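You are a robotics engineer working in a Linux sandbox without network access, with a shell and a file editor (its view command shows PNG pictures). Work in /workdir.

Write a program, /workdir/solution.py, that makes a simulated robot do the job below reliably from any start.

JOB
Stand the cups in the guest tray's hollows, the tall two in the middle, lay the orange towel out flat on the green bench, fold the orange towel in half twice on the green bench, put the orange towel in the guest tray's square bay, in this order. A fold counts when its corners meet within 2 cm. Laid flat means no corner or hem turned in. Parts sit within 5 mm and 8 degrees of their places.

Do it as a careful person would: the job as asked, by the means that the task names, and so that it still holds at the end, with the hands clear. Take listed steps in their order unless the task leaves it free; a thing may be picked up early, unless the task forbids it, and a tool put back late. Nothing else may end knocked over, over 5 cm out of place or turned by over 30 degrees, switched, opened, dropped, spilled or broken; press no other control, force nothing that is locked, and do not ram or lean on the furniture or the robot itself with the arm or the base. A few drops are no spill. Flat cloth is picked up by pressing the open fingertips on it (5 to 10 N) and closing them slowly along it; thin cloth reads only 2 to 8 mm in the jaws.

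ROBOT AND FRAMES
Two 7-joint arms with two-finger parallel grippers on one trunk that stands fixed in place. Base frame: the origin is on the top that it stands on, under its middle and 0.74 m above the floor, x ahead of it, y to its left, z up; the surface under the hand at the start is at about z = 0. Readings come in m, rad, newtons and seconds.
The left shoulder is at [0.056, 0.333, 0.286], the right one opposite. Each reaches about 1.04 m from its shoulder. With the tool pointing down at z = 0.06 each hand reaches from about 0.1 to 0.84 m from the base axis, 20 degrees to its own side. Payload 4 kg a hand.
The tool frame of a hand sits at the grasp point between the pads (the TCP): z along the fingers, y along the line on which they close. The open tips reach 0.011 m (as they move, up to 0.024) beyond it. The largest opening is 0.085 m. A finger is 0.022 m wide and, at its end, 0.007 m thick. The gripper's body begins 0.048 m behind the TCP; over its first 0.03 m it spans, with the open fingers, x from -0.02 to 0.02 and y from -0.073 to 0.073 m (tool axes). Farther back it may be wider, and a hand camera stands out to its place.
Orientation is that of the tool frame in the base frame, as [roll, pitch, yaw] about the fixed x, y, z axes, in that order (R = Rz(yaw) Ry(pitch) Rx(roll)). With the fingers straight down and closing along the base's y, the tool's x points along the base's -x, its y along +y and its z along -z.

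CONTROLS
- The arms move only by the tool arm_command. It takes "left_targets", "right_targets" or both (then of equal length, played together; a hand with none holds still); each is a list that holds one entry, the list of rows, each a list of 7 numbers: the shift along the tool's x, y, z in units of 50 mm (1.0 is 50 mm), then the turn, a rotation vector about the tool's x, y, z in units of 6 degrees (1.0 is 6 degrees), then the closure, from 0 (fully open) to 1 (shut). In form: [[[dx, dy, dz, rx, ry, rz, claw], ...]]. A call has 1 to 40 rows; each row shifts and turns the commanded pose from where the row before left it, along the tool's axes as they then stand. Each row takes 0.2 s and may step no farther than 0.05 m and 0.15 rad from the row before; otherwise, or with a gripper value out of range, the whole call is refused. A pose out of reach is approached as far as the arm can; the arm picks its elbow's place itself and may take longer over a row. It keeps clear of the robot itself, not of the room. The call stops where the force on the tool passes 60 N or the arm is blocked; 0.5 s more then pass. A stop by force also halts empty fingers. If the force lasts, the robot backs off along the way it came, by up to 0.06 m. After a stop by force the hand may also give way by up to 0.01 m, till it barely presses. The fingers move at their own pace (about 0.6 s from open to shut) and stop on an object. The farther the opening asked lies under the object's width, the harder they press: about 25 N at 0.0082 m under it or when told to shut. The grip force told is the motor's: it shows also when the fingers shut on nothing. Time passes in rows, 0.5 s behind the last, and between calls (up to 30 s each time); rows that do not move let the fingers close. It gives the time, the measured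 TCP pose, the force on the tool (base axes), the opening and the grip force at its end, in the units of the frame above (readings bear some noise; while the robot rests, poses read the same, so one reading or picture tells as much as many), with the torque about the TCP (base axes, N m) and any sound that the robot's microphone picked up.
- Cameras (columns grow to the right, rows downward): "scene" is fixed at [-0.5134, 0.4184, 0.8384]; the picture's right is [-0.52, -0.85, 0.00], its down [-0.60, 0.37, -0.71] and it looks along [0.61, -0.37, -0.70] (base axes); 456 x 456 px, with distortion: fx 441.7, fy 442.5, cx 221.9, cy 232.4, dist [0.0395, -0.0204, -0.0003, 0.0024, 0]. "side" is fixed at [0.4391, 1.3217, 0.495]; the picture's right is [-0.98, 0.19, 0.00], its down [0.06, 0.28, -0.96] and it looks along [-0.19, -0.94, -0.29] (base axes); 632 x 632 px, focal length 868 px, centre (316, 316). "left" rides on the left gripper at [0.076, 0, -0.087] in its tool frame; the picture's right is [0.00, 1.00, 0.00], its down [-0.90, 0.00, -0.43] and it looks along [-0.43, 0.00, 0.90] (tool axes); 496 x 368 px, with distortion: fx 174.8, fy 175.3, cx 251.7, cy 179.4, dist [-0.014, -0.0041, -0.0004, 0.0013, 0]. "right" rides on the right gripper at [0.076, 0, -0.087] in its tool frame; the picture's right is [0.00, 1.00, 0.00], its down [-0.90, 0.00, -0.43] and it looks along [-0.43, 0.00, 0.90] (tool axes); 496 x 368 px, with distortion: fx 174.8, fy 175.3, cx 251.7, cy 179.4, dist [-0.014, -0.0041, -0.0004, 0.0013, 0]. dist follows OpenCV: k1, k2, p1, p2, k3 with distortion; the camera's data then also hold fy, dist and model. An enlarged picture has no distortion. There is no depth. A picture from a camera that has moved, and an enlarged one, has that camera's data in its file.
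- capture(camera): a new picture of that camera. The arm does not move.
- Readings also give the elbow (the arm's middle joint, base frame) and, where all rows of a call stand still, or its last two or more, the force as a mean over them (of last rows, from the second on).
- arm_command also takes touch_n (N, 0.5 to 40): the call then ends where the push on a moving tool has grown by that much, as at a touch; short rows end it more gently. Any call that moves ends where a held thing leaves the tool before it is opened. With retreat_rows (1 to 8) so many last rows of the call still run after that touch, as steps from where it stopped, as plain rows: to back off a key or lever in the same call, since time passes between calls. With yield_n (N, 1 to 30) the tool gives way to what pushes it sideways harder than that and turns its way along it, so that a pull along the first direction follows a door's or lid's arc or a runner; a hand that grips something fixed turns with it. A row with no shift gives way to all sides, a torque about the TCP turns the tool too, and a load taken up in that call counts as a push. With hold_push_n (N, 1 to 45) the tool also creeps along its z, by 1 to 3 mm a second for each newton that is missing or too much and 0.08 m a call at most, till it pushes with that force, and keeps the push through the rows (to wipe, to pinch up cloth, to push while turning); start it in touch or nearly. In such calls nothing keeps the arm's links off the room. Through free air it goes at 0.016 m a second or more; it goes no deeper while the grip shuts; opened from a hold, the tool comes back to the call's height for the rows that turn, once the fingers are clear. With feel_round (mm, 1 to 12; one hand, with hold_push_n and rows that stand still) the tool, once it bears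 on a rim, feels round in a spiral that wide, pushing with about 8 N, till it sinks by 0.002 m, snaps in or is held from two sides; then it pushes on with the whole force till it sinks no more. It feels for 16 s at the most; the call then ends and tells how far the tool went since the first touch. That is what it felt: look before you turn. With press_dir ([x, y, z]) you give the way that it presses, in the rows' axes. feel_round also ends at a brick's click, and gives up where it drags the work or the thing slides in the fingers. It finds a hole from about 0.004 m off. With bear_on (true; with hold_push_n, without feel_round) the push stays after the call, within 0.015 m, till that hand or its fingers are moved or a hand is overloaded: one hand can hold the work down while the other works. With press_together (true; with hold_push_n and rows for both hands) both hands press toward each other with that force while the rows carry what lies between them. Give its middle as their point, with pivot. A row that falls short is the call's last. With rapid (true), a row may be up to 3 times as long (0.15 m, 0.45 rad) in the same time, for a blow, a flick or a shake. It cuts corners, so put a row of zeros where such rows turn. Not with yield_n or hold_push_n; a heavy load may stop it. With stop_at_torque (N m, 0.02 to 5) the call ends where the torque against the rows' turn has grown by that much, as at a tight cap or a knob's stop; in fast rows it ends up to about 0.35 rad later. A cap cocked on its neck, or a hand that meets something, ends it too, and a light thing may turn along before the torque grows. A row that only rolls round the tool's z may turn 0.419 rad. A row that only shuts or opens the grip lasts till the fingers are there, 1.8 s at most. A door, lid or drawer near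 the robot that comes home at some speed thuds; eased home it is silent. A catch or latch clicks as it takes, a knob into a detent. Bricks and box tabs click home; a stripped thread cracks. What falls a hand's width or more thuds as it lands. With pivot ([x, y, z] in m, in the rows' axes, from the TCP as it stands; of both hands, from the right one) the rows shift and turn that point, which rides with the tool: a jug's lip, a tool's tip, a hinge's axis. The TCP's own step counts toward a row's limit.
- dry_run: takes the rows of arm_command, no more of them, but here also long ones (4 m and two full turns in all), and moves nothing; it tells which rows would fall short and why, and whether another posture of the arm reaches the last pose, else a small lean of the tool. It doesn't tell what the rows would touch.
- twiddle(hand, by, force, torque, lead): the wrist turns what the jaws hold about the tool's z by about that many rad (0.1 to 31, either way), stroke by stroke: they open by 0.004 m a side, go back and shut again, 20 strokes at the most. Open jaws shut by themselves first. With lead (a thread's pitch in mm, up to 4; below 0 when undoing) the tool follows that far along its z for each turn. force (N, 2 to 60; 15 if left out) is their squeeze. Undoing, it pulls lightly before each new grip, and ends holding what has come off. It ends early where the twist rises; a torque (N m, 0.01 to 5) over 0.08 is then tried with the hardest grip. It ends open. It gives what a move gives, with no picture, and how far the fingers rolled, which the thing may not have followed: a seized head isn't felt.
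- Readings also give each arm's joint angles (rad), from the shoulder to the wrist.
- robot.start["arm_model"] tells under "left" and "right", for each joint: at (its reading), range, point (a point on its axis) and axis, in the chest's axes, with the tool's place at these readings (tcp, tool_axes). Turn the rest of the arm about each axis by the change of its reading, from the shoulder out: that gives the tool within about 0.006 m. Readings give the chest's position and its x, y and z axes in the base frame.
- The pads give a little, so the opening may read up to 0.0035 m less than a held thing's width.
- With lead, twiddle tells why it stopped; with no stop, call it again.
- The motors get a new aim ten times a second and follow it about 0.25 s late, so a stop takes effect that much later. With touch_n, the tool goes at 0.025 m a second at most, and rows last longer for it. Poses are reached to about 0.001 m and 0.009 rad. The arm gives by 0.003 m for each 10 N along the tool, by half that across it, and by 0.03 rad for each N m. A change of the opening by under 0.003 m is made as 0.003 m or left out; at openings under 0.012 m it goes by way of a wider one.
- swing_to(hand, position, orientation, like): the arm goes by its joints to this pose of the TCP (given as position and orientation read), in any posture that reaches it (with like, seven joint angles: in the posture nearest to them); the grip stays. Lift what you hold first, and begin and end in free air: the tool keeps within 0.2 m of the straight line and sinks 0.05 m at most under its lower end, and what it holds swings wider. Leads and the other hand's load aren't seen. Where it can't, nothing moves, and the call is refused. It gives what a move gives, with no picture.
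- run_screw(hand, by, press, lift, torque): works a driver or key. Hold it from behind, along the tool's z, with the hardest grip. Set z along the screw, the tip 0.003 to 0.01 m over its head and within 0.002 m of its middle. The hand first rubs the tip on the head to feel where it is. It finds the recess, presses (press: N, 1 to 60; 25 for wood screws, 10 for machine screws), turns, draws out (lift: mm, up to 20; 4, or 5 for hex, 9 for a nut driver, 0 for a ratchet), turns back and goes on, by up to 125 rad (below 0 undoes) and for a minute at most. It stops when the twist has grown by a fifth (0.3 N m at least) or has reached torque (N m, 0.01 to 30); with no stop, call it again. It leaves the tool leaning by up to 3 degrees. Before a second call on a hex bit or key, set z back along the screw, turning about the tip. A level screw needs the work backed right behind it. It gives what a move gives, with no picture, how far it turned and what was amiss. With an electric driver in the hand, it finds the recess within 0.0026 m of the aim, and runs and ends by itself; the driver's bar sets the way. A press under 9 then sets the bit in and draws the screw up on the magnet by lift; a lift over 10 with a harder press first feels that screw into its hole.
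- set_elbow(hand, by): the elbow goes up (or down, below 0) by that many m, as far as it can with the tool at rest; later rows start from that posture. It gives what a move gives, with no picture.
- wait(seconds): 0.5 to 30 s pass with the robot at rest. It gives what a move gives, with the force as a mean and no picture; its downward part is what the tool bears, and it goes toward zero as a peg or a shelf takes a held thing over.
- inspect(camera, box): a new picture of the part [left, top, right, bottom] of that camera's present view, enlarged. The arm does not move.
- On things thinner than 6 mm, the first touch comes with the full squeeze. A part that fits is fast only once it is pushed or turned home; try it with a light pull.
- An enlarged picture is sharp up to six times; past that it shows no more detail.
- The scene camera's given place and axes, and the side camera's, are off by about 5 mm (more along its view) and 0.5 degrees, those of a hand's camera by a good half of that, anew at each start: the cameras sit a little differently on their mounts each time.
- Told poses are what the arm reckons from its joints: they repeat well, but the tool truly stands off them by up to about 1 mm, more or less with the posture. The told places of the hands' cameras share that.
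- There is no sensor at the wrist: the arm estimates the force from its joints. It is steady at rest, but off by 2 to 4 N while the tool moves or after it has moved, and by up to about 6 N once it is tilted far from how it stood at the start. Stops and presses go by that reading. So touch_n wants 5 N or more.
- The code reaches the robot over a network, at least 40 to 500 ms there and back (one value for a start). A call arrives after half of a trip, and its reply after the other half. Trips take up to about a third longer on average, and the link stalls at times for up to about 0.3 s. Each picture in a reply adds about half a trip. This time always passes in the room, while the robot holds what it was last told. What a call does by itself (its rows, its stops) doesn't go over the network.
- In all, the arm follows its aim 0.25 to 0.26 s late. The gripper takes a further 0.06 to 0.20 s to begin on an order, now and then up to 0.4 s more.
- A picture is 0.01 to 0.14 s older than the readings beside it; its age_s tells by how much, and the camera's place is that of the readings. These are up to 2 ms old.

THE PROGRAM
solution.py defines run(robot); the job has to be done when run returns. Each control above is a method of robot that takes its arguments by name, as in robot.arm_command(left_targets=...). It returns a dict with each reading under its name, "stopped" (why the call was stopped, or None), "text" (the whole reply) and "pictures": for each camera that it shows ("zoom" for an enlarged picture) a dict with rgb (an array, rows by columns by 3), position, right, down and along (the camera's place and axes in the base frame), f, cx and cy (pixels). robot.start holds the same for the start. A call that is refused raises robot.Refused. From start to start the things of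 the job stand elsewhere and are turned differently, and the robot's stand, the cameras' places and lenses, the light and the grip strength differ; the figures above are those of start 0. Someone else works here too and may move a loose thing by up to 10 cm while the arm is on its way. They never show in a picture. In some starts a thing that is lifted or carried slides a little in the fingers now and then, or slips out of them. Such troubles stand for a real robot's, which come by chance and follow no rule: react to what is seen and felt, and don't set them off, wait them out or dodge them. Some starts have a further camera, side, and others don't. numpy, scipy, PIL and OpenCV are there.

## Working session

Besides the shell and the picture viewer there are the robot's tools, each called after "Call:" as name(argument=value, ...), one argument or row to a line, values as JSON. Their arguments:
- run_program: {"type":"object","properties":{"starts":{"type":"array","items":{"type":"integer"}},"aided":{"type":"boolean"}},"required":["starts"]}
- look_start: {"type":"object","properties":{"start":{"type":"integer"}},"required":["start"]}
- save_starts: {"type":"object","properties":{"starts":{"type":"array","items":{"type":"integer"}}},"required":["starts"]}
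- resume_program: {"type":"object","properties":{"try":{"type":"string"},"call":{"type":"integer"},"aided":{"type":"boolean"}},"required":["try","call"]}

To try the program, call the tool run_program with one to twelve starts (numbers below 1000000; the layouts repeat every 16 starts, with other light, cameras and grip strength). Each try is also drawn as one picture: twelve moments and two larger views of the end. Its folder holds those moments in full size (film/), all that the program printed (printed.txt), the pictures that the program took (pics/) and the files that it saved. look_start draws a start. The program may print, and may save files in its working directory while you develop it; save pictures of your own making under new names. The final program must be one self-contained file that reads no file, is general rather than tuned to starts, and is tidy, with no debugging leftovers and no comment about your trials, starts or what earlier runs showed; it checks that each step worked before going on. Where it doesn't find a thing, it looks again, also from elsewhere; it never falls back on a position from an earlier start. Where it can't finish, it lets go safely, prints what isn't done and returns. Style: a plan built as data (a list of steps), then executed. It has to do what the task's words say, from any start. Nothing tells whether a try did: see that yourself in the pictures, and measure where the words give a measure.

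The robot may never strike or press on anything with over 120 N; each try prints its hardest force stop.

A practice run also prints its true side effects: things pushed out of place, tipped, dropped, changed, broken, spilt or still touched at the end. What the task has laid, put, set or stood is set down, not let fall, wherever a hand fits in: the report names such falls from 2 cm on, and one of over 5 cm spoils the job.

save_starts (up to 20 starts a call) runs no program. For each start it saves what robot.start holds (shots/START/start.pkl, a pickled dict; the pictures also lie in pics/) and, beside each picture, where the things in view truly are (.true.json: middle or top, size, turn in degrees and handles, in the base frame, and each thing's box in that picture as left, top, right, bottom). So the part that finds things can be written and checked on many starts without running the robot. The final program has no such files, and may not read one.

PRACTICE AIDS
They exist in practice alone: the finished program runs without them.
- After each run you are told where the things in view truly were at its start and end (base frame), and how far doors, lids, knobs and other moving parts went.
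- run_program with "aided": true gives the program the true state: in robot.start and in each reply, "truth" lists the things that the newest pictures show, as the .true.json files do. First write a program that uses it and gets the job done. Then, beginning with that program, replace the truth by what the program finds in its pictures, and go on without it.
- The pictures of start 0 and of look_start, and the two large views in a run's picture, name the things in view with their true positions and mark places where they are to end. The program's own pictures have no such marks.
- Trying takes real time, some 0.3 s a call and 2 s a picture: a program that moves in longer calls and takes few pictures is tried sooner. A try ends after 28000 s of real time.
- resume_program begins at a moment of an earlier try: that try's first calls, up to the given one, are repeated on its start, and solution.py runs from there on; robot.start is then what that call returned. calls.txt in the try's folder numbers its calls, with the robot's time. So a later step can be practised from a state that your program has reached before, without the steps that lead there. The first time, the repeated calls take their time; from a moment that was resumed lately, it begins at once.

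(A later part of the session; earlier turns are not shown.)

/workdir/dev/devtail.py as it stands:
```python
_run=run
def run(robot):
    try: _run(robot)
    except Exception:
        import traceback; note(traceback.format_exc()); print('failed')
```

View /workdir/tmp/m.png

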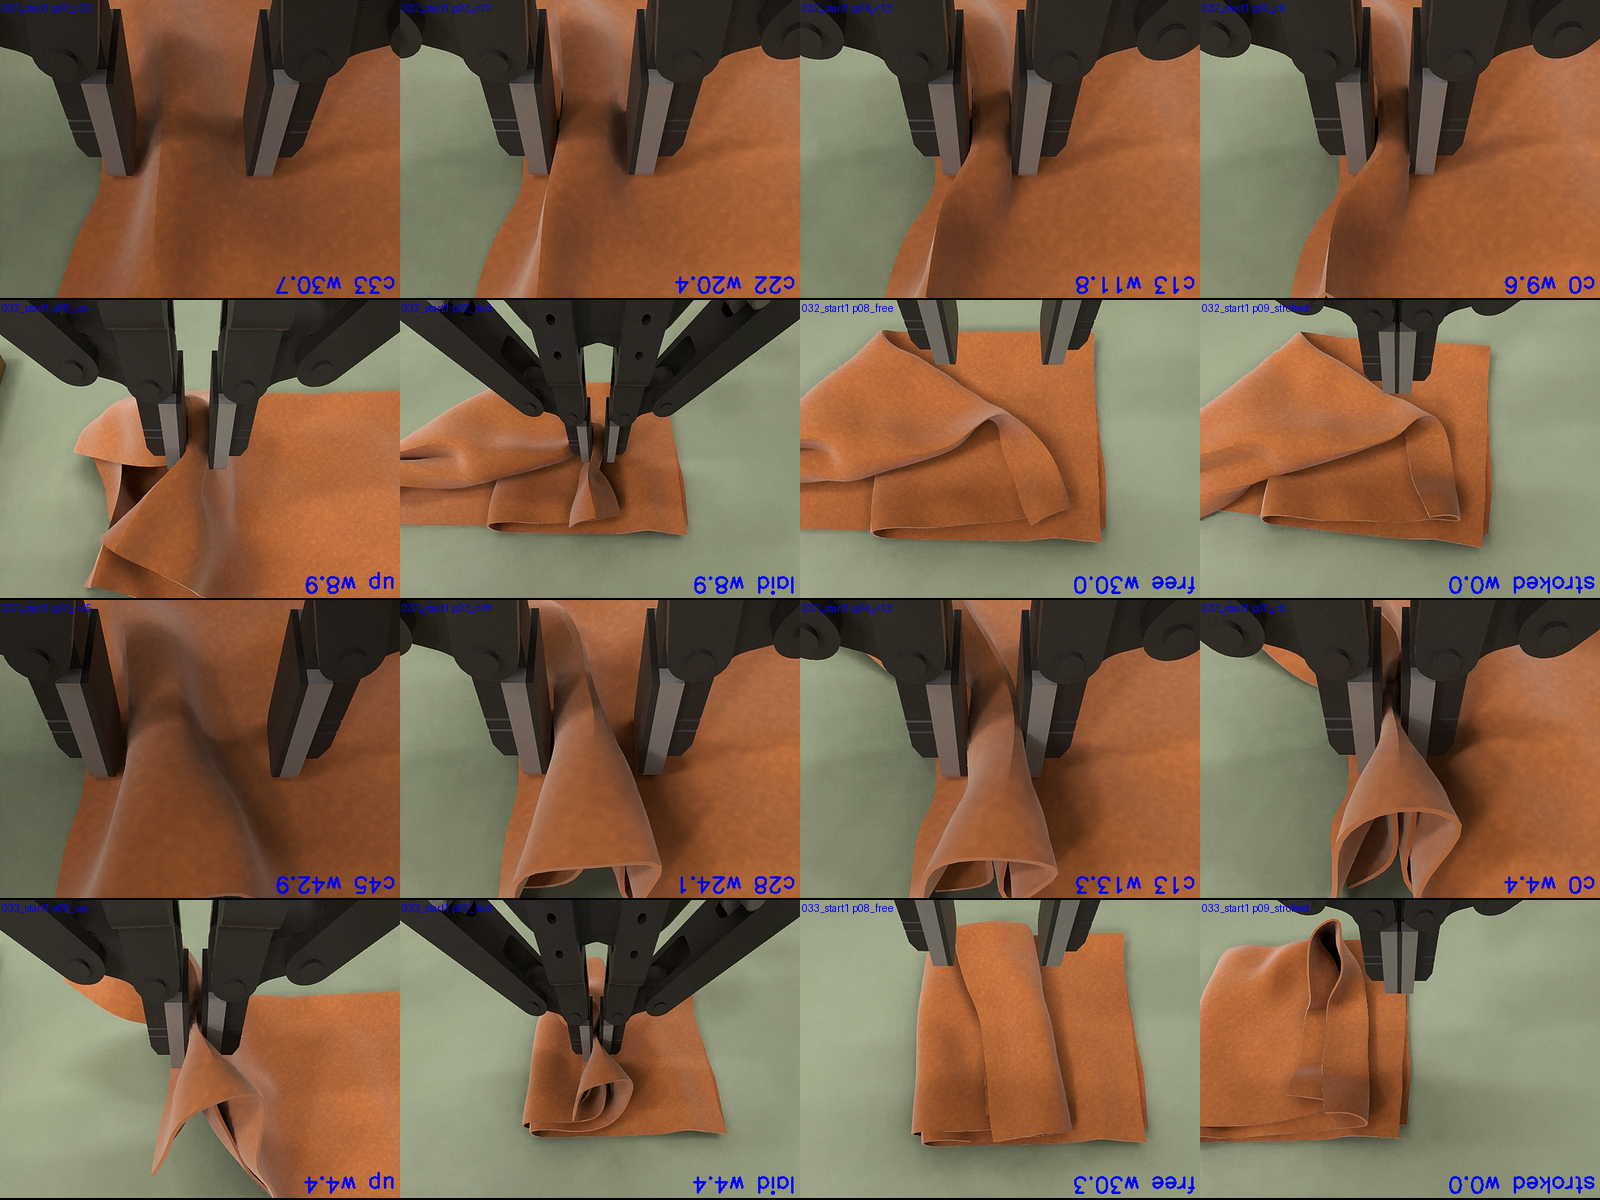

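```bash
cd /workdir && ls . dev src && cat dev/mk3.sh && wc -l src/*.py && cat src/10_core.py
```

```text
.:
__pycache__
dev
pics
runs
shots
solution.py
src
start0
tmp

dev:
c1.py
callno.py
core_v1.py
cz.py
cz2.py
devhead.py
devtail.py
e1.py
e10.py
e10head.py
e10lib.py
e11.py
e12.py
e13.py
e14.py
e14lib.py
e15.py
e15lib.py
e16.py
e17.py
e17lib.py
e18.py
e19.py
e2.py
e20.py
e3.py
e4.py
e5.py
e6.py
e6lib.py
e7.py
e8.py
e9.py
f1.py
f1err.py
fake.py
fk.py
fk2.py
fk3.py
fk4.py
fold_midline.py
gapchk.py
kmont.py
lib0.py
mk.sh
mk2.sh
mk3.sh
mont.py
off1.py
off2.py
off3.py
off4.py
off5.py
off6.py
off7.py
off8.py
pack.py
passes.py
pm.py
pm2.py
raw.py
rs.py
seq.py
sh.sh
slip.py
src_v23
src_v29
sum10.py
sum9.py
tail.py
tips.py
v.sh
x1.py
x2.py
x3.py
x4.py
x5.py
xlib.py

src:
10_core.py
20_tray.py
22_cups.py
24_cupmove.py
26_cupdo.py
30_outline.py
40_cloth.py
45_spread.py
50_fold.py
60_plan.py
#!/bin/bash
cd /workdir; dev/mk.sh src/[2-6]*.py "$@" dev/devtail.py; python3 -m pyflakes solution.py 2>/dev/null
  482 src/10_core.py
  169 src/20_tray.py
   82 src/22_cups.py
  107 src/24_cupmove.py
  119 src/26_cupdo.py
  151 src/30_outline.py
   58 src/40_cloth.py
  192 src/45_spread.py
  131 src/50_fold.py
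   96 src/60_plan.py
 1587 total
"""Sets out a guest tray: cups into its hollows, the towel laid flat, folded twice and put in its bay."""
from dataclasses import dataclass, replace
from functools import cached_property, lru_cache
from itertools import permutations, product
from typing import Callable

import cv2
import numpy as np
from scipy import ndimage
from scipy.optimize import least_squares
from scipy.spatial.transform import Rotation

HANDS = ("left", "right")
SIDE = {"left": 1.0, "right": -1.0}
OTHER = {"left": "right", "right": "left"}

# The robot (m, rad).
MAX_OPENING = 0.085
UPPER_ARM, FOREARM, WRIST_TO_TCP = 0.42, 0.314, 0.31
WRIST_RANGE = (0.272, 0.715)         # distance from shoulder to wrist at which an arm moves freely
TURN_RANGE = (0.15, 6.1)             # heading from the arm's own bearing, toward its own side
LEAST_BEND = 0.15                    # of the wrist; straighter, it may flip over
ELBOW_SWING = 0.45                   # twist of the forearm from which on the elbow counts as swung out
ABOVE = 0.11                         # height of the fingertips that clears all that stands on the bench
LEAST_GAP = 0.008                    # between the two arms
FAR_LIMIT = 0.64                     # beyond this x the hands keep as little of themselves as they can
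LEANS = np.radians([0, 3, -3, 6, -6, 9, -9, 12, -12, 15, -15, 18, -18])
FINGERS_DOWN = np.diag([-1.0, 1.0, -1.0])
FINGER = np.array([(0.006, 0.003, back, 0.005) for back in (0.005, 0.015, 0.025, 0.035)]  # from the tip: x, out, back, radius
                  + [(0.005, 0.013, 0.044, 0.01), (0.005, 0.025, 0.052, 0.01), (0.013, 0.01, 0.057, 0.008)])
CAMERA_PLACE = np.array([0.076, 0.0, -0.087])
CAMERA_AXES = np.array([[0.0, 1.0, 0.0], [-0.9026, 0.0, -0.4305], [-0.4305, 0.0, 0.9026]]).T


class Trouble(Exception):
    """A move or a step that did not work out."""


def unit(v):
    return np.asarray(v, float) / np.linalg.norm(v)


def dist(a, b):
    return float(np.linalg.norm(np.asarray(a) - np.asarray(b)))


def bearing(v):
    return float(np.arctan2(v[1], v[0]))


def toward(angle):
    return np.array([np.cos(angle), np.sin(angle)])


def leftward(v):
    return np.array([-v[1], v[0]])


def wrap(angle, period=2 * np.pi):
    return (angle + period / 2) % period - period / 2


def at_height(xy, z):
    xy = np.asarray(xy, float)
    return np.concatenate([xy, np.full(xy.shape[:-1] + (1,), z)], axis=-1)


def tip_reach(opening):
    """How far the fingertips stand beyond the TCP at this opening."""
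    return 0.0238 - 0.0128 * (opening / MAX_OPENING) ** 3


def elbow_offset(wrist):
    """Where the raised elbow is, for a wrist at this offset from the shoulder."""
    reach = np.linalg.norm(wrist)
    along = (UPPER_ARM ** 2 - FOREARM ** 2 + reach ** 2) / (2 * reach)
    return along * wrist / reach + np.sqrt(max(UPPER_ARM ** 2 - along ** 2, 0)) * unit([0, 0, 1] - wrist * wrist[2] / reach ** 2)


# ---------------------------------------------------------------- moving

@dataclass(frozen=True, eq=False)
class Pose:
    """A hand with its fingers down, by the place of its fingertips. The camera looks at them toward `heading` and
    the jaws close across it; `lean` carries the wrist toward the heading and `roll` to the right of it."""
    xy: np.ndarray
    z: float
    heading: float = 0.0
    opening: float = MAX_OPENING
    lean: float = 0.0
    roll: float = 0.0

    @cached_property
    def axes(self):
        heading, lean, roll = (cv2.Rodrigues(turn)[0] for turn in np.diag(np.float64([self.roll, self.lean, self.heading]))[::-1])
        return heading @ lean @ roll @ FINGERS_DOWN

    @cached_property
    def position(self):
        """Where the TCP is."""
        return at_height(self.xy, self.z) - tip_reach(self.opening) * self.axes[:, 2]

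    def but(self, **changes):
        return replace(self, **changes)

    def shifted(self, by=(0.0, 0.0), up=0.0):
        return replace(self, xy=self.xy + np.asarray(by), z=self.z + up)

    def drawn_back(self, z):
        """This pose, drawn back along the fingers till their tips are at height z."""
        return self.shifted(self.axes[:2, 2] * (z - self.z) / self.axes[2, 2], z - self.z)

    def turned(self, halves):
        """The same grip, with the hand turned by so many half turns."""
        sign = -1 if halves % 2 else 1
        return replace(self, heading=self.heading + halves * np.pi, lean=sign * self.lean, roll=sign * self.roll)

    @cached_property
    def balls(self):
        """Balls (x, y, z, radius) that fill the hand behind its fingers, the camera and the wrist."""
        knuckle = 0.026 + 0.28 * self.opening
        balls = np.array([[0, knuckle, -0.065, 0.025], [0, -knuckle, -0.065, 0.025], [*CAMERA_PLACE, 0.03],
                          [0.05, 0.02, -0.145, 0.03], [0.05, -0.02, -0.145, 0.03], [-0.038, 0, -0.115, 0.022],
                          [0, 0, -0.11, 0.045],
                          [0, 0, -0.17, 0.048], [0, 0, -0.24, 0.052], [0, 0, -WRIST_TO_TCP, 0.06]])
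        balls[:, :3] = self.position + balls[:, :3] @ self.axes.T
        return balls

    @cached_property
    def finger_balls(self):
        """Balls that fill the fingers."""
        balls = np.vstack([(FINGER + [0, self.opening / 2, 0, 0]) * [i, j, -1, 1] for i, j in product((1, -1), repeat=2)])
        balls[:, :3] = at_height(self.xy, self.z) + balls[:, :3] @ self.axes.T
        return balls

    def blend(self, other, f):
        return Pose(**{name: (1 - f) * getattr(self, name) + f * getattr(other, name) for name in self.__dataclass_fields__})


class Rig:
    """The robot's arms, and the left hand's camera."""

    def __init__(self, robot):
        self.robot = robot
        self.state = dict(robot.start)
        chest = np.array(self.state["chest position"])
        self.shoulder = {h: np.array([0.06, 0.33 * SIDE[h], 0.0]) + chest for h in HANDS}
        self.lens = robot.start["pictures"].get("left")
        self.mount = np.zeros(6)
        self.aim, self.pose = {}, {}
        for h in HANDS:
            self._take_reading(h, min(self.width(h), MAX_OPENING))

    def measured(self, hand):
        return (np.array(self.state[hand + "_position"], float),
                Rotation.from_euler("xyz", self.state[hand + "_orientation"]).as_matrix())

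    def width(self, hand):
        return self.state[hand + "_width"]

    def force(self, hand):
        return np.array(self.state[hand + "_force"], float)

    def read_pose(self, hand):
        return self._pose_at(hand, self.pose[hand].opening)

    def _pose_at(self, hand, opening):
        position, axes = self.measured(hand)
        heading, lean, roll = Rotation.from_matrix(axes @ FINGERS_DOWN).as_euler("ZYX")
        tips = position + tip_reach(opening) * axes[:, 2]
        wound = bearing(position - self.shoulder[hand]) + SIDE[hand] * (np.pi - self.state[hand + "_joint angles"][6])
        return Pose(tips[:2], tips[2], wound + wrap(heading - wound), opening, lean, roll)

    def _take_reading(self, hand, opening):
        self.aim[hand], self.pose[hand] = self.measured(hand), self._pose_at(hand, opening)

    def wrist_offset(self, hand, pose):
        return pose.position - WRIST_TO_TCP * pose.axes[:, 2] - self.shoulder[hand]

    def wrist_turn(self, hand, pose):
        return SIDE[hand] * (pose.heading - bearing(self.wrist_offset(hand, pose)))

    def wrist_bend(self, hand, pose):
        """How far the fingers point inward from the line of the forearm."""
        out = self.wrist_offset(hand, pose)
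        forearm, level = out - elbow_offset(out), unit([out[0], out[1], 0])
        return np.arctan2(forearm @ level, -forearm[2]) - np.arctan2(pose.axes[:, 2] @ level, -pose.axes[2, 2])

    def reaches(self, hand, pose):
        return (WRIST_RANGE[0] - 1e-6 <= np.linalg.norm(self.wrist_offset(hand, pose)) <= WRIST_RANGE[1] + 1e-6
                and TURN_RANGE[0] <= self.wrist_turn(hand, pose) <= TURN_RANGE[1] and self.wrist_bend(hand, pose) > LEAST_BEND)

    def leaned(self, hand, pose):
        """This pose with the least lean at which the arm reaches it, or None."""
        tries = (pose.but(lean=pose.lean + lean) for lean in LEANS)
        return next((p for p in tries if self.reaches(hand, p)), None)

    @lru_cache(maxsize=2000)
    def arm_balls(self, hand, pose):
        """Balls that fill the hand and the forearm."""
        out = self.wrist_offset(hand, pose)
        forearm = self.shoulder[hand] + np.linspace(out, elbow_offset(out), 7)[1:]
        return np.vstack([pose.balls, at_height(forearm, 0.052)])

    def gap(self, left, right):
        """The room between the two arms in these poses."""
        a, b = self.arm_balls("left", left), self.arm_balls("right", right)
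        return (np.linalg.norm(a[:, None, :3] - b[:, :3], axis=-1) - a[:, 3:] - b[:, 3]).min()

    def keep_apart(self, ways):
        """Whether the arms stay clear of each other as they come to their ways and go along them together."""
        left, right = (ways[h][0].but(z=ABOVE) for h in HANDS)
        coming = self.way_over("right", self.parked("right", right.heading), right)
        return all(self.gap(*pair) > LEAST_GAP for pair in (*zip(ways["left"], ways["right"]), *product([left], coming)))

    def fits(self, hand, way):
        """Each way to turn these poses by half turns and lean them so that the arm reaches them all, with its cost."""
        for halves in range(-3, 4):
            poses = [p.turned(halves) for p in way]
            if all(-0.5 < self.wrist_turn(hand, p) < 7 for p in poses):
                poses = [self.leaned(hand, p) for p in poses]
                if all(poses):
                    far_side = max((p.balls[:, 0] + p.balls[:, 3]).max() for p in poses) - FAR_LIMIT
                    yield (max(abs(p.lean) for p in poses) + 20 * max(far_side, 0)
                           + 0.02 * abs(poses[0].heading - self.pose[hand].heading)), poses

    def fit(self, hand, way):
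        """The easiest of these, or None."""
        return min(self.fits(hand, way), key=lambda fit: fit[0], default=(None, None))[1]

    def easiest_pair(self, choices, join=lambda ways: ways):
        """Of each hand's (cost, poses), the cheapest two that keep the arms apart, or None.
        `join` adapts the two ways to each other."""
        pairs = []
        for (cost, left), (other_cost, right) in product(choices["left"], choices["right"]):
            gap = self.gap(left[0], right[0])
            if gap > LEAST_GAP:
                pairs.append((cost + other_cost + max(0.025 - gap, 0), {"left": left, "right": right}))
        joined = (join(ways) for _, ways in sorted(pairs, key=lambda pair: pair[0])[:200])
        return next((ways for ways in joined if self.keep_apart(ways)), None)

    def fit_all(self, ways):
        """These ways of one or both hands, fitted to the arms."""
        if len(ways) == 2:
            fitted = self.easiest_pair({h: list(self.fits(h, way)) for h, way in ways.items()})
        else:
            fitted = {h: self.fit(h, way) for h, way in ways.items()}
        if not (fitted and all(fitted.values())):
            raise Trouble("the hands do not get there")
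        return fitted

    def _poses(self, ways, step):
        poses = {h: [self.pose[h]] for h in ways}
        for goals in zip(*ways.values()):
            legs = [(poses[h][-1], goal) for h, goal in zip(ways, goals)]
            count = max(max(dist(a.position, b.position) / step,
                            dist((a.heading, a.lean, a.roll), (b.heading, b.lean, b.roll)) / 0.125) for a, b in legs)
            count = max(1, int(np.ceil(count - 1e-6)))
            for h, (a, b) in zip(ways, legs):
                poses[h] += [a.blend(b, (i + 1) / count) for i in range(count)]
        return {h: p[1:] for h, p in poses.items()}

    def _rows(self, hand, poses):
        position, axes = self.aim[hand]
        rows = []
        for pose in poses:
            shift = axes.T @ (pose.position - position) / 0.05
            turn = Rotation.from_matrix(axes.T @ pose.axes).as_rotvec() / np.radians(6)
            claw = np.clip(1 - pose.opening / MAX_OPENING, 0, 1)
            rows.append([float(v) for v in (*shift, *turn, claw)])
            position, axes = pose.position, pose.axes
        return [rows]

    def call(self, control, **arguments):
        try:
            reply = getattr(self.robot, control)(**arguments)
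        except self.robot.Refused as refusal:
            raise Trouble(f"{control} was refused ({refusal})")
        self.state.update(reply)
        note_reply(self, control, reply)  # DEV
        return reply

    def move(self, ways, step=0.04, pressing=False, **options):
        """Take each hand through its list of poses, together. Returns True where a touch or a lost
        load ended the move early; raises Trouble where an arm was blocked or fell short."""
        poses = self._poses(ways, step)
        for first in range(0, len(next(iter(poses.values()))), 40):
            part = {h: p[first:first + 40] for h, p in poses.items()}
            reply = self.call("arm_command", **{h + "_targets": self._rows(h, p) for h, p in part.items()}, **options)
            astray = max(dist(self.measured(h)[0], p[-1].position) for h, p in part.items()) > 0.012
            for h, p in part.items():
                if reply["stopped"] or astray:
                    self._take_reading(h, p[-1].opening)
                else:
                    self._arrive(h, p[-1], 0.0 if pressing else 0.5)
            if reply["stopped"] and "blocked" not in reply["stopped"]:
                return True
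            if reply["stopped"] or astray:
                raise Trouble("an arm did not get to its pose")
        return False

    def _arrive(self, hand, goal, share):
        """Keep track of the pose that the robot aims at, which the next rows start from."""
        position, axes = self.measured(hand)
        lag = Rotation.from_matrix(goal.axes.T @ axes).as_rotvec()
        self.aim[hand] = (goal.position + share * (position - goal.position),
                          goal.axes @ Rotation.from_rotvec(share * lag).as_matrix())
        self.pose[hand] = goal

    def go(self, hand, *poses, **options):
        return self.move({hand: list(poses)}, **options)

    def within_reach(self, hand, pose):
        """This pose, shifted toward the shoulder or away from it as far as the arm needs."""
        out = self.wrist_offset(hand, pose)
        limits = np.sqrt(np.maximum(np.square(WRIST_RANGE) - out[2] ** 2, 0))
        return pose.shifted(unit(out[:2]) * np.clip(np.hypot(*out[:2]), *limits) - out[:2])

    def upright(self, hand, pose):
        """This pose without its lean, under the same place of the wrist."""
        return pose.but(xy=(self.shoulder[hand] + self.wrist_offset(hand, pose))[:2], lean=0.0, roll=0.0)

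    def round_shoulder(self, hand, start, end, f, wider=0.0):
        """The pose at share f of the way from start to end, with the wrist on a curve round the shoulder."""
        a, b = (self.wrist_offset(hand, p)[:2] for p in (start, end))
        out = (1 - f) * np.hypot(*a) + f * np.hypot(*b) + wider * np.sin(np.pi * f)
        pose = start.blend(end, f)
        wrist = out * toward((1 - f) * bearing(a) + f * bearing(b))
        return self.within_reach(hand, pose.shifted(wrist - self.wrist_offset(hand, pose)[:2]))

    def way_over(self, hand, start, goal):
        """The way from one pose to another, upright and over everything on the bench."""
        ends = [p.but(z=max(p.z, ABOVE)) for p in (start, goal)]
        way = [self.round_shoulder(hand, *ends, f) for f in np.linspace(0, 1, 6)]
        if abs(goal.heading - start.heading) > 1:
            way[1:-1] = [self.within_reach(hand, self.upright(hand, p)) for p in way[1:-1]]
        return way + [goal]

    def travel(self, goals):
        self.move({h: self.way_over(h, self.pose[h], goal) for h, goal in goals.items()}, step=0.042)
        for h in goals:
            self.raise_elbow(h)

    def raise_elbow(self, hand):
        """Bring the elbow back over the arm if it has swung out."""
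        if abs(self.state[hand + "_joint angles"][4]) > ELBOW_SWING:
            self.call("set_elbow", hand=hand, by=0.3)
            self._take_reading(hand, self.pose[hand].opening)

    def parked(self, hand, heading):
        return Pose(np.array([0.38, 0.48 * SIDE[hand]]), 0.22, SIDE[hand] * np.clip(SIDE[hand] * heading, 0.7, 6.3))

    def park(self, hand):
        goal = self.parked(hand, self.pose[hand].heading)
        if dist(self.pose[hand].position, goal.position) > 0.01:
            self.travel({hand: goal})

    def approach(self, goals):
        """Travel so that the hands do their turning while they are well apart."""
        self.park("right")
        if "right" not in goals:
            return self.travel(goals)
        left = goals.get("left", self.parked("left", self.pose["left"].heading))
        self.travel({"left": left, "right": self.parked("right", goals["right"].heading)})
        self.travel({"right": goals["right"]})

    def unwind(self, hand):
        """Bring the arm to the posture that all moves reckon with: shoulder forward, elbow up."""
        angles = self.state[hand + "_joint angles"]
        if angles[1] < -0.3 or angles[5] < 0 or max(abs(angles[2]), abs(angles[4])) > 2.2:
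            angle = np.clip(bearing(self.wrist_offset(hand, self.pose[hand])), -0.6, 0.6)
            ready = Pose(self.shoulder[hand][:2] + 0.38 * toward(angle), 0.3, angle + SIDE[hand] * 1.0)
            self.call("swing_to", hand=hand, position=ready.position.tolist(), like=[-angle, 0.4, 0, 1.5, 0, 1.3, np.pi - 1.0],
                      orientation=Rotation.from_matrix(ready.axes).as_euler("xyz").tolist())
            self._take_reading(hand, self.pose[hand].opening)

    def look_from(self, xy, z, turn=None):
        """Hold the left hand open over this place, or as near as it gets. `turn` is its heading from the arm's bearing."""
        if turn is None:
            turn = np.clip(self.wrist_turn("left", self.pose["left"]), 0.3, 5.9)
        self.park("right")
        self.unwind("left")
        self.travel({"left": self.within_reach("left", Pose(np.asarray(xy), z, bearing(xy - self.shoulder["left"][:2]) + turn))})

    def picture(self):
        return Picture(self.call("capture", camera="left")["pictures"]["left"], self.mount)

    def close_up(self, points):
        """An enlarged picture that holds these points."""
        self.lens = self.lens or self.picture().data
        position, axes = self.measured("left")
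        seen = (points - position - axes @ CAMERA_PLACE) @ axes @ CAMERA_AXES
        pixels = [self.lens["cx"], self.lens["cy"]] + self.lens["f"] * seen[:, :2] / np.maximum(seen[:, 2:], 0.02)
        size = np.array(self.lens["rgb"].shape[1::-1])
        low = np.clip(pixels.min(0), 0, size - 40)
        high = np.clip(pixels.max(0), low + 40, size)
        return Picture(self.call("inspect", camera="left", box=[int(v) for v in (*low, *high)])["pictures"]["zoom"], self.mount)


# ---------------------------------------------------------------- pictures

class Picture:
    """A picture with its camera. `mount` corrects the camera's told place (m) and axes (rad)."""

    def __init__(self, data, mount=None):
        self.data = data
        self.rgb = np.asarray(data["rgb"], np.float32)
        self.axes = np.stack([data["right"], data["down"], data["along"]], axis=1).astype(float)
        self.position = np.array(data["position"], float)
        if mount is not None:
            self.position = self.position + self.axes @ mount[:3]
            self.axes = self.axes @ Rotation.from_rotvec(mount[3:]).as_matrix()
        self.focal = np.array([data["f"], data.get("fy", data["f"])])
        self.centre = np.array([data["cx"], data["cy"]])

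    def project(self, points):
        seen = (points - self.position) @ self.axes
        depth = np.maximum(seen[..., 2], 1e-3)
        x, y = np.clip(seen[..., 0] / depth, -2, 2), np.clip(seen[..., 1] / depth, -2, 2)
        if self.data.get("dist") is not None:
            k1, k2, p1, p2, k3 = self.data["dist"]
            r2 = x * x + y * y
            k = 1 + r2 * (k1 + r2 * (k2 + r2 * k3))
            x, y = (x * k + 2 * p1 * x * y + p2 * (r2 + 2 * x * x), y * k + p1 * (r2 + 2 * y * y) + 2 * p2 * x * y)
        return self.centre + self.focal * np.stack([x, y], axis=-1)

    def on_plane(self, pixels, z):
        """Where pixels of an enlarged picture lie at height z."""
        rays = at_height((pixels - self.centre) / self.focal, 1.0) @ self.axes.T
        return (self.position + rays * ((z - self.position[2]) / rays[..., 2])[..., None])[..., :2]

    def sample(self, points):
        """The colours at a grid of points, and which of these are in the picture."""
        pixels = self.project(points).astype(np.float32)
        inside = np.all((pixels >= 1) & (pixels <= np.array(self.rgb.shape[1::-1]) - 2), axis=-1)
        colours = cv2.remap(self.rgb, pixels[..., 0], pixels[..., 1], cv2.INTER_LINEAR, borderMode=cv2.BORDER_REPLICATE)
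        return colours, inside


def redness(rgb):
    return np.log((rgb[..., 0] + 3) / (rgb[..., 1] + 3))


def yellowness(rgb):
    return np.log((rgb[..., 1] + 3) / (rgb[..., 2] + 3))


class TopView:
    """A picture laid out on the plane at height z: rows run along x, columns along y."""

    def __init__(self, picture, centre, half, z, cell=0.001):
        self.picture, self.cell = picture, cell
        self.origin = np.asarray(centre, float) - half
        counts = np.round(2 * np.broadcast_to(half, 2) / cell).astype(int) + 1
        self.grid = self.origin + cell * np.stack(np.indices(counts), axis=-1)
        self.rgb, self.seen = picture.sample(at_height(self.grid, z))
        smooth = cv2.GaussianBlur(self.rgb, (0, 0), 0.8)
        red, yellow = redness(smooth), yellowness(smooth)
        green = self.seen & (red < 0.08) & (red > -0.25) & (yellow - red > 0.13)
        self.bench = np.median(smooth[green], axis=0) if green.sum() > 200 else np.array([130.0, 140.0, 118.0])
        self.red = red - redness(self.bench)
        self.yellow = yellow - yellowness(self.bench)

    def place(self, cells):
        return self.origin + self.cell * np.asarray(cells, float)

    def value(self, field, xy):
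        cells = (np.asarray(xy) - self.origin) / self.cell
        return ndimage.map_coordinates(np.asarray(field, np.float32), np.moveaxis(cells, -1, 0), order=1)


def square(centre, half, z):
    return at_height(centre + half * np.array([[1, 1], [1, -1], [-1, -1], [-1, 1]]), z)


def disc(radius):
    return cv2.getStructuringElement(cv2.MORPH_ELLIPSE, (2 * radius + 1, 2 * radius + 1))


def opened(mask, radius):
    return cv2.morphologyEx(mask.astype(np.uint8), cv2.MORPH_OPEN, disc(radius)) > 0
```

```bash
cd /workdir && cat src/40_cloth.py src/50_fold.py src/60_plan.py
```

```text
# ---------------------------------------------------------------- handling cloth

LAYER = 0.0012                       # thickness of one layer of the towel
PRESS = 0.003                        # how far under the touch the fingertips aim, for about 6 N
CLOSING = 0.007                      # how far the jaws close in one row of a pinch


def together(ways, index):
    return {h: way[index] for h, way in ways.items()}


def press_on(rig, poses, layers):
    """Bring the fingertips down on so many layers of cloth; gives the poses that press on it."""
    rig.approach({h: p.but(z=ABOVE) for h, p in poses.items()})
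    rig.move({h: [p.but(z=layers * LAYER + above) for above in (0.018, 0.006, -0.0027)] for h, p in poses.items()}, pressing=True)
    return {h: p.but(z=rig.read_pose(h).z - PRESS) for h, p in poses.items()}


def pinch(rig, grips, stays, layers=1, rises=(0.005, 0.01, 0.025)):
    """Press the open fingertips on the cloth and close them along it; gives the hands that then hold it.
    `stays` points to the finger that stays in place, or is zero where both move. A hand that is rolled rolls on as
    it closes, which keeps its lower finger on the bench."""
    rows = round(max(p.opening for p in grips.values()) / CLOSING)
    ways = {}
    for h, start in press_on(rig, grips, layers).items():
        shut = start.shifted(stays[h] * start.opening / 2).but(opening=0.0, roll=3.5 * start.roll)
        ways[h] = [start.blend(shut, f) for f in np.linspace(0, 1, rows + 1)] + [shut.shifted(up=up) for up in (PRESS, *rises)]
    rig.move(ways)
    note('HELD', [rig.width(h) for h in grips]); show(rig, 'pinched')  # DEV
    return [h for h in grips if holds(rig, h)]


def holds(rig, hand):
    return rig.width(hand) > 0.4 * LAYER


def smooth_out(rig, openings, stays, layers=1):
    """Let go with the fingertips pressed on the cloth, which draws the pinched ridge flat."""
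    rows = max(4, round(max(openings.values()) / 0.009))
    ways = {}
    for h, opening in openings.items():
        shut = rig.pose[h].but(z=layers * LAYER - 0.0012, roll=0.0)
        apart = shut.shifted(-stays[h] * opening / 2).but(opening=opening)
        ways[h] = [shut.blend(apart, f) for f in np.linspace(0, 1, rows + 1)] + [apart.shifted(up=up) for up in (0.002, 0.02, 0.08)]
    rig.move(ways)
    show(rig, 'released')  # DEV


def inner_fingers(grips):
    """For each hand, the way to its finger that is nearer to the other hand."""
    middle = np.mean([p.xy for p in grips.values()], axis=0)
    across = {h: leftward(toward(p.heading)) for h, p in grips.items()}
    return {h: across[h] * np.sign(across[h] @ (middle - p.xy)) for h, p in grips.items()}


def both_fingers(grips):
    return {h: np.zeros(2) for h in grips}

# ---------------------------------------------------------------- folding the towel

AHEAD, LEFT = np.eye(2)
CLEAR = 0.014                        # how far outside a hem the finger that sweeps it up comes down
ARC = 0.057                          # how high a hem rises over the ends of its way
FOLDING = ((0.2, 0.132), (0.17, 0.116), (0.12, 0.102), (0.06, 0.054), (0.02, 0.02), (0.0, 0.012))  # run to go, height
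STRIP_GRIPS = ((0.0, 0.05), (-0.017, 0.05), (0.0, 0.062), (0.012, 0.042))  # shift along the hem, bite
PACKET_GRIPS = ((0.0, 0.036), (0.012, 0.046), (-0.012, 0.03), (0.0, 0.056))


def from_side(quad, way):
    """The quad's corners, starting with those of the side that faces this way."""
    return np.roll(quad, -np.argmax((quad + np.roll(quad, -1, 0)) @ way), 0)


def hem_grip(point, inward, layers, bite):
    """Open jaws astride a hem, one finger `bite` inside it on the cloth and the other, a little lower, on the bench."""
    opening = bite + CLEAR
    return Pose(point + inward * (bite - opening / 2), 0.0, bearing(inward) + np.pi / 2, opening, roll=-layers * 0.001 / opening)


def take_hem(job, grip, inward, layers):
    """Sweep a hem up against the finger that pins the cloth. Tells whether all its layers then lie plainly in the
    jaws; if not, it is stroked flat again."""
    rig = job.rig
    pinch(rig, {"left": grip}, {"left": inward}, layers, rises=(PRESS, PRESS))
    if 0.0026 < rig.width("left") < 0.0056:
        job.regrips = 0
        return True
    job.regrips += 1
    smooth_out(rig, {"left": grip.opening}, {"left": inward}, layers)
    return False


def let_fall(rig, hands, way, wipe, opening=0.03):
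    """Open the jaws, and wipe what they held over toward `way` with the finger that is behind it."""
    apart = {h: rig.pose[h].shifted(way * 0.003).but(opening=opening) for h in hands}
    rig.move({h: [rig.pose[h].blend(p, 0.5), p, p, p.shifted(way * wipe, 0.004), p.shifted(way * wipe).but(z=0.06),
                  p.shifted(way * wipe).but(z=0.11)] for h, p in apart.items()}, step=0.015)


def fold_once(job):
    """Both hands lift the middle line till the halves hang side by side, and lay them down together."""
    rig, way = job.rig, AHEAD * (job.laid.onward if job.laid else -1)
    way = way * (1 - 2 * (KK % 2)); note('VAR', 'flip' * (KK % 2), way[0])  # DEV
    a, b, c, d = from_side(job.towel.quad, -LEFT)
    ends = {"right": (a + b) / 2, "left": (c + d) / 2}
    line = unit(ends["left"] - ends["right"])
    crease, ways = job.work + 0.065 * way, {}
    for h in HANDS:
        grip = Pose(ends[h] - SIDE[h] * 0.02 * line, 0.0, bearing(line), 0.036)
        last = Pose(crease + SIDE[h] * (dist(*ends.values()) / 2 - 0.02) * LEFT, 0.0, np.pi / 2, 0.0)
        laying = [last.shifted(-way * run).but(z=z) for run, z in FOLDING]
        ways[h] = [grip, grip.but(opening=0.0).blend(laying[0], 0.3).but(z=0.08)] + laying + [laying[-1].shifted(0.04 * way)]
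    ways = rig.fit_all(ways)
    if len(pinch(rig, together(ways, 0), both_fingers(HANDS))) < 2:
        return smooth_out(rig, {h: 0.04 for h in HANDS}, both_fingers(HANDS))
    job.folds, job.laid, job.towel_left = 1, Laid(crease, way[0], False), (job.work, 0.18)
    rig.move({h: poses[1:3] for h, poses in ways.items()}, step=0.025)
    rig.move({h: poses[3:-1] for h, poses in ways.items()}, step=0.02)
    let_fall(rig, ways, way, 0.035)


def fold_again(job):
    """The left hand turns the strip's end that is near the tray over onto its far end, like a page."""
    rig, (shift, bite) = job.rig, STRIP_GRIPS[job.regrips % len(STRIP_GRIPS)]
    a, b, c, d = from_side(job.towel.quad, LEFT)
    inward, outward = leftward(unit(b - a)), leftward(unit(c - d))
    aside = job.laid.onward * (0.014 + shift)
    grip = hem_grip((a + b) / 2 + aside * unit(b - a), inward, 2, bite)
    start = grip.shifted(inward * grip.opening / 2).but(z=0.02, opening=0.0)
    end = Pose((c + d) / 2 + aside * unit(c - d) - outward * (bite + 0.01), 0.016,
               grip.heading + wrap(bearing(outward) - bearing(inward)), 0.0)
    arc = [start.blend(end, (1 - np.cos(t)) / 2).shifted(up=ARC * np.sin(t)) for t in np.linspace(0, np.pi, 17)]
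    stroke = [end.shifted(outward * run).but(z=z) for run, z in (
        (-0.035, 0.08), (-0.035, 0.03), (-0.035, 0.012), (bite + 0.004, 0.009), (bite + 0.004, 0.08))]
    way = rig.fit_all({"left": [grip] + arc + stroke})["left"]
    if not take_hem(job, way[0], inward, 2):
        return
    job.folds, job.open_corner = 2, c if job.laid.onward > 0 else d
    job.towel_left = (a + b + 3 * c + 3 * d) / 8, 0.14
    rig.go("left", *way[1:8], step=0.02); gaps(rig, 'up'); side_snap(rig, 'up')  # DEV
    way = way[:1] + way[8:]  # DEV
    rig.go("left", *way[1:-len(stroke)], step=0.02)
    gaps(rig, 'laid'); side_snap(rig, 'laid')  # DEV
    let_fall(rig, ["left"], 0 * outward, 0.0)
    gaps(rig, 'free'); side_snap(rig, 'free')  # DEV
    rig.go("left", *way[-len(stroke):], step=0.015)
    side_snap(rig, 'stroked')  # DEV


def carry_to_bay(job):
    """Take the packet by its fold and draw it over the tray's rim into the bay."""
    rig, (shift, bite) = job.rig, PACKET_GRIPS[job.regrips % len(PACKET_GRIPS)]
    shift, bite = PACKET_GRIPS[(job.regrips + KK // 2 % 3) % 4]; note('VAR', 'bite', bite)  # DEV
    way = max(TRAY_SIDES @ job.tray.axes, key=lambda side: side @ LEFT)
    a, b, c, d = from_side(job.towel.quad, way)
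    inward = leftward(unit(b - a))
    grip = hem_grip((a + b) / 2 + shift * unit(b - a), inward, 4, bite)
    lifted = grip.shifted(inward * grip.opening / 2 + 0.02 * way).but(z=0.045, opening=0.0, roll=0.0)
    end = Pose(job.tray.bay + way * (dist(a + b, c + d) / 4 - bite + 0.014) + shift * leftward(way), 0.021,
               grip.heading + wrap(bearing(-way) - bearing(inward)), 0.0)
    poses = rig.fit_all({"left": [grip, lifted] + [end.shifted(-way * run).but(z=z) for run, z in (
        (0.2, 0.055), (0.08, 0.05), (0.02, 0.027), (0, 0.021))]})["left"]
    if not take_hem(job, poses[0], inward, 4):
        return
    job.towel_left = job.tray.bay, 0.14
    rig.go("left", rig.pose["left"].but(z=0.02), poses[1], step=0.02)
    gaps(rig, 'pinched'); side_snap(rig, 'packet')  # DEV
    rig.go("left", *poses[2:], step=0.02)
    gaps(rig, 'laid')  # DEV
    let_fall(rig, ["left"], way, 0.02, 0.026)


def has_size(towel, length, width, over):
    """Whether the outline is a rectangle of this size, none of whose sides is more than `over` too long."""
    excess = np.sort(np.linalg.norm(towel.quad - np.roll(towel.quad, 1, 0), axis=1)) - [width, width, length, length]
    return excess.min() > -0.016 and excess.max() < over


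def folded_once(job):
    return job.folds == 1 and has_size(job.towel, TOWEL_SIDE, TOWEL_SIDE / 2, 0.03)


def folded_twice(job):
    return job.folds == 2 and has_size(job.towel, TOWEL_SIDE / 2, TOWEL_SIDE / 2, 0.03)


def lies_in_bay(job):
    return folded_twice(job) and job.tray.in_bay(job.towel.line, 0.0).all()

# ---------------------------------------------------------------- the plan

class Job:
    """The robot, and what it knows of the things."""

    def __init__(self, robot):
        self.rig = Rig(robot)
        self.tray = None
        self.seated, self.loose = [], []
        self.towel = None            # its outline at the last look
        self.towel_left = None       # middle and half size of the square that it was left in
        self.folds = 0
        self.laid = None
        self.open_corner = None      # where the corners of the folded towel meet
        self.missed = []             # places where a pinch caught nothing
        self.regrips = 0             # grips on a hem that were given up since the last good one
        self.passes = self.idle = 0
        self.most_seen = 0.0

    @property
    def work(self):
        """The place on the bench, beside the tray, where the towel is laid out."""
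        return np.array([min(0.43, self.tray.centre[0] + 0.04), min(0.0, self.tray.centre[1] - 0.31)])

    def allows(self, grip):
        return not self.tray.covers(grip.xy, 0.03) and all(dist(grip.xy, place) > 0.009 for place in self.missed)


@dataclass(frozen=True)
class Step:
    name: str
    look: Callable                   # takes in the things
    done: Callable                   # whether they are as the step is to leave them
    act: Callable                    # makes one attempt
    tries: int
    ready: Callable = None           # whether an attempt can start from them; if not, the towel is laid flat anew


LAY_FLAT = Step("lay the towel flat", look_at_towel, lies_flat, flatten, 14)
PLAN = [
    Step("stand the cups in the tray", look_at_cups, lambda job: len(job.seated) == len(HOLLOWS), seat_a_cup, 12),
    LAY_FLAT,
    Step("fold the towel in half", look_at_towel, folded_once, fold_once, 3, lambda job: job.folds == 0 and lies_flat(job)),
    Step("fold it in half again", look_at_towel, folded_twice, fold_again, 4, folded_once),
    Step("put it in the tray's bay", look_at_towel, lies_in_bay, carry_to_bay, 4, folded_twice),
]
RESTARTS = 0


def recover(rig):
    """After a move that went wrong: open the hands, raise them and bring the arms to their usual posture."""
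    for h in HANDS:
        try:
            apart = rig.pose[h].but(opening=min(rig.width(h) + 0.016, MAX_OPENING))
            if apart.z < HOVER - 0.005:
                rig.go(h, apart, apart, apart, apart.drawn_back(HOVER))
            rig.unwind(h)
        except Trouble as trouble:
            print(f"clearing the {h} hand: {trouble}")


def carry_out(job, step, seen):
    """Look and act till the step is done; tells whether it is. `seen` says that the last look still holds."""
    for tries_left in range(step.tries, -1, -1):
        try:
            if not seen:
                step.look(job)
            seen = False
            if step.done(job):
                return True
            if not tries_left or step.ready and not step.ready(job):
                return False
            step.act(job)
        except Trouble as trouble:
            print(f"{step.name}: {trouble}")
            note('TROUBLE', step.name, trouble)  # DEV
            recover(job.rig)
    return False


def run(robot):
    job = Job(robot)
    recover(job.rig)
    index, restarts, last = 0, RESTARTS, None
    while index < len(PLAN):
        step = PLAN[index]
        if carry_out(job, step, seen=last is not None and last.look is step.look):
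            note('DONE', step.name)  # DEV
            index, last = index + 1, step
        elif step.ready and restarts:
            index, restarts, last = PLAN.index(LAY_FLAT), restarts - 1, None
        else:
            break
    recover(job.rig)
    print("not done: " + "; ".join(step.name for step in PLAN[index:]) if index < len(PLAN) else "done")
```

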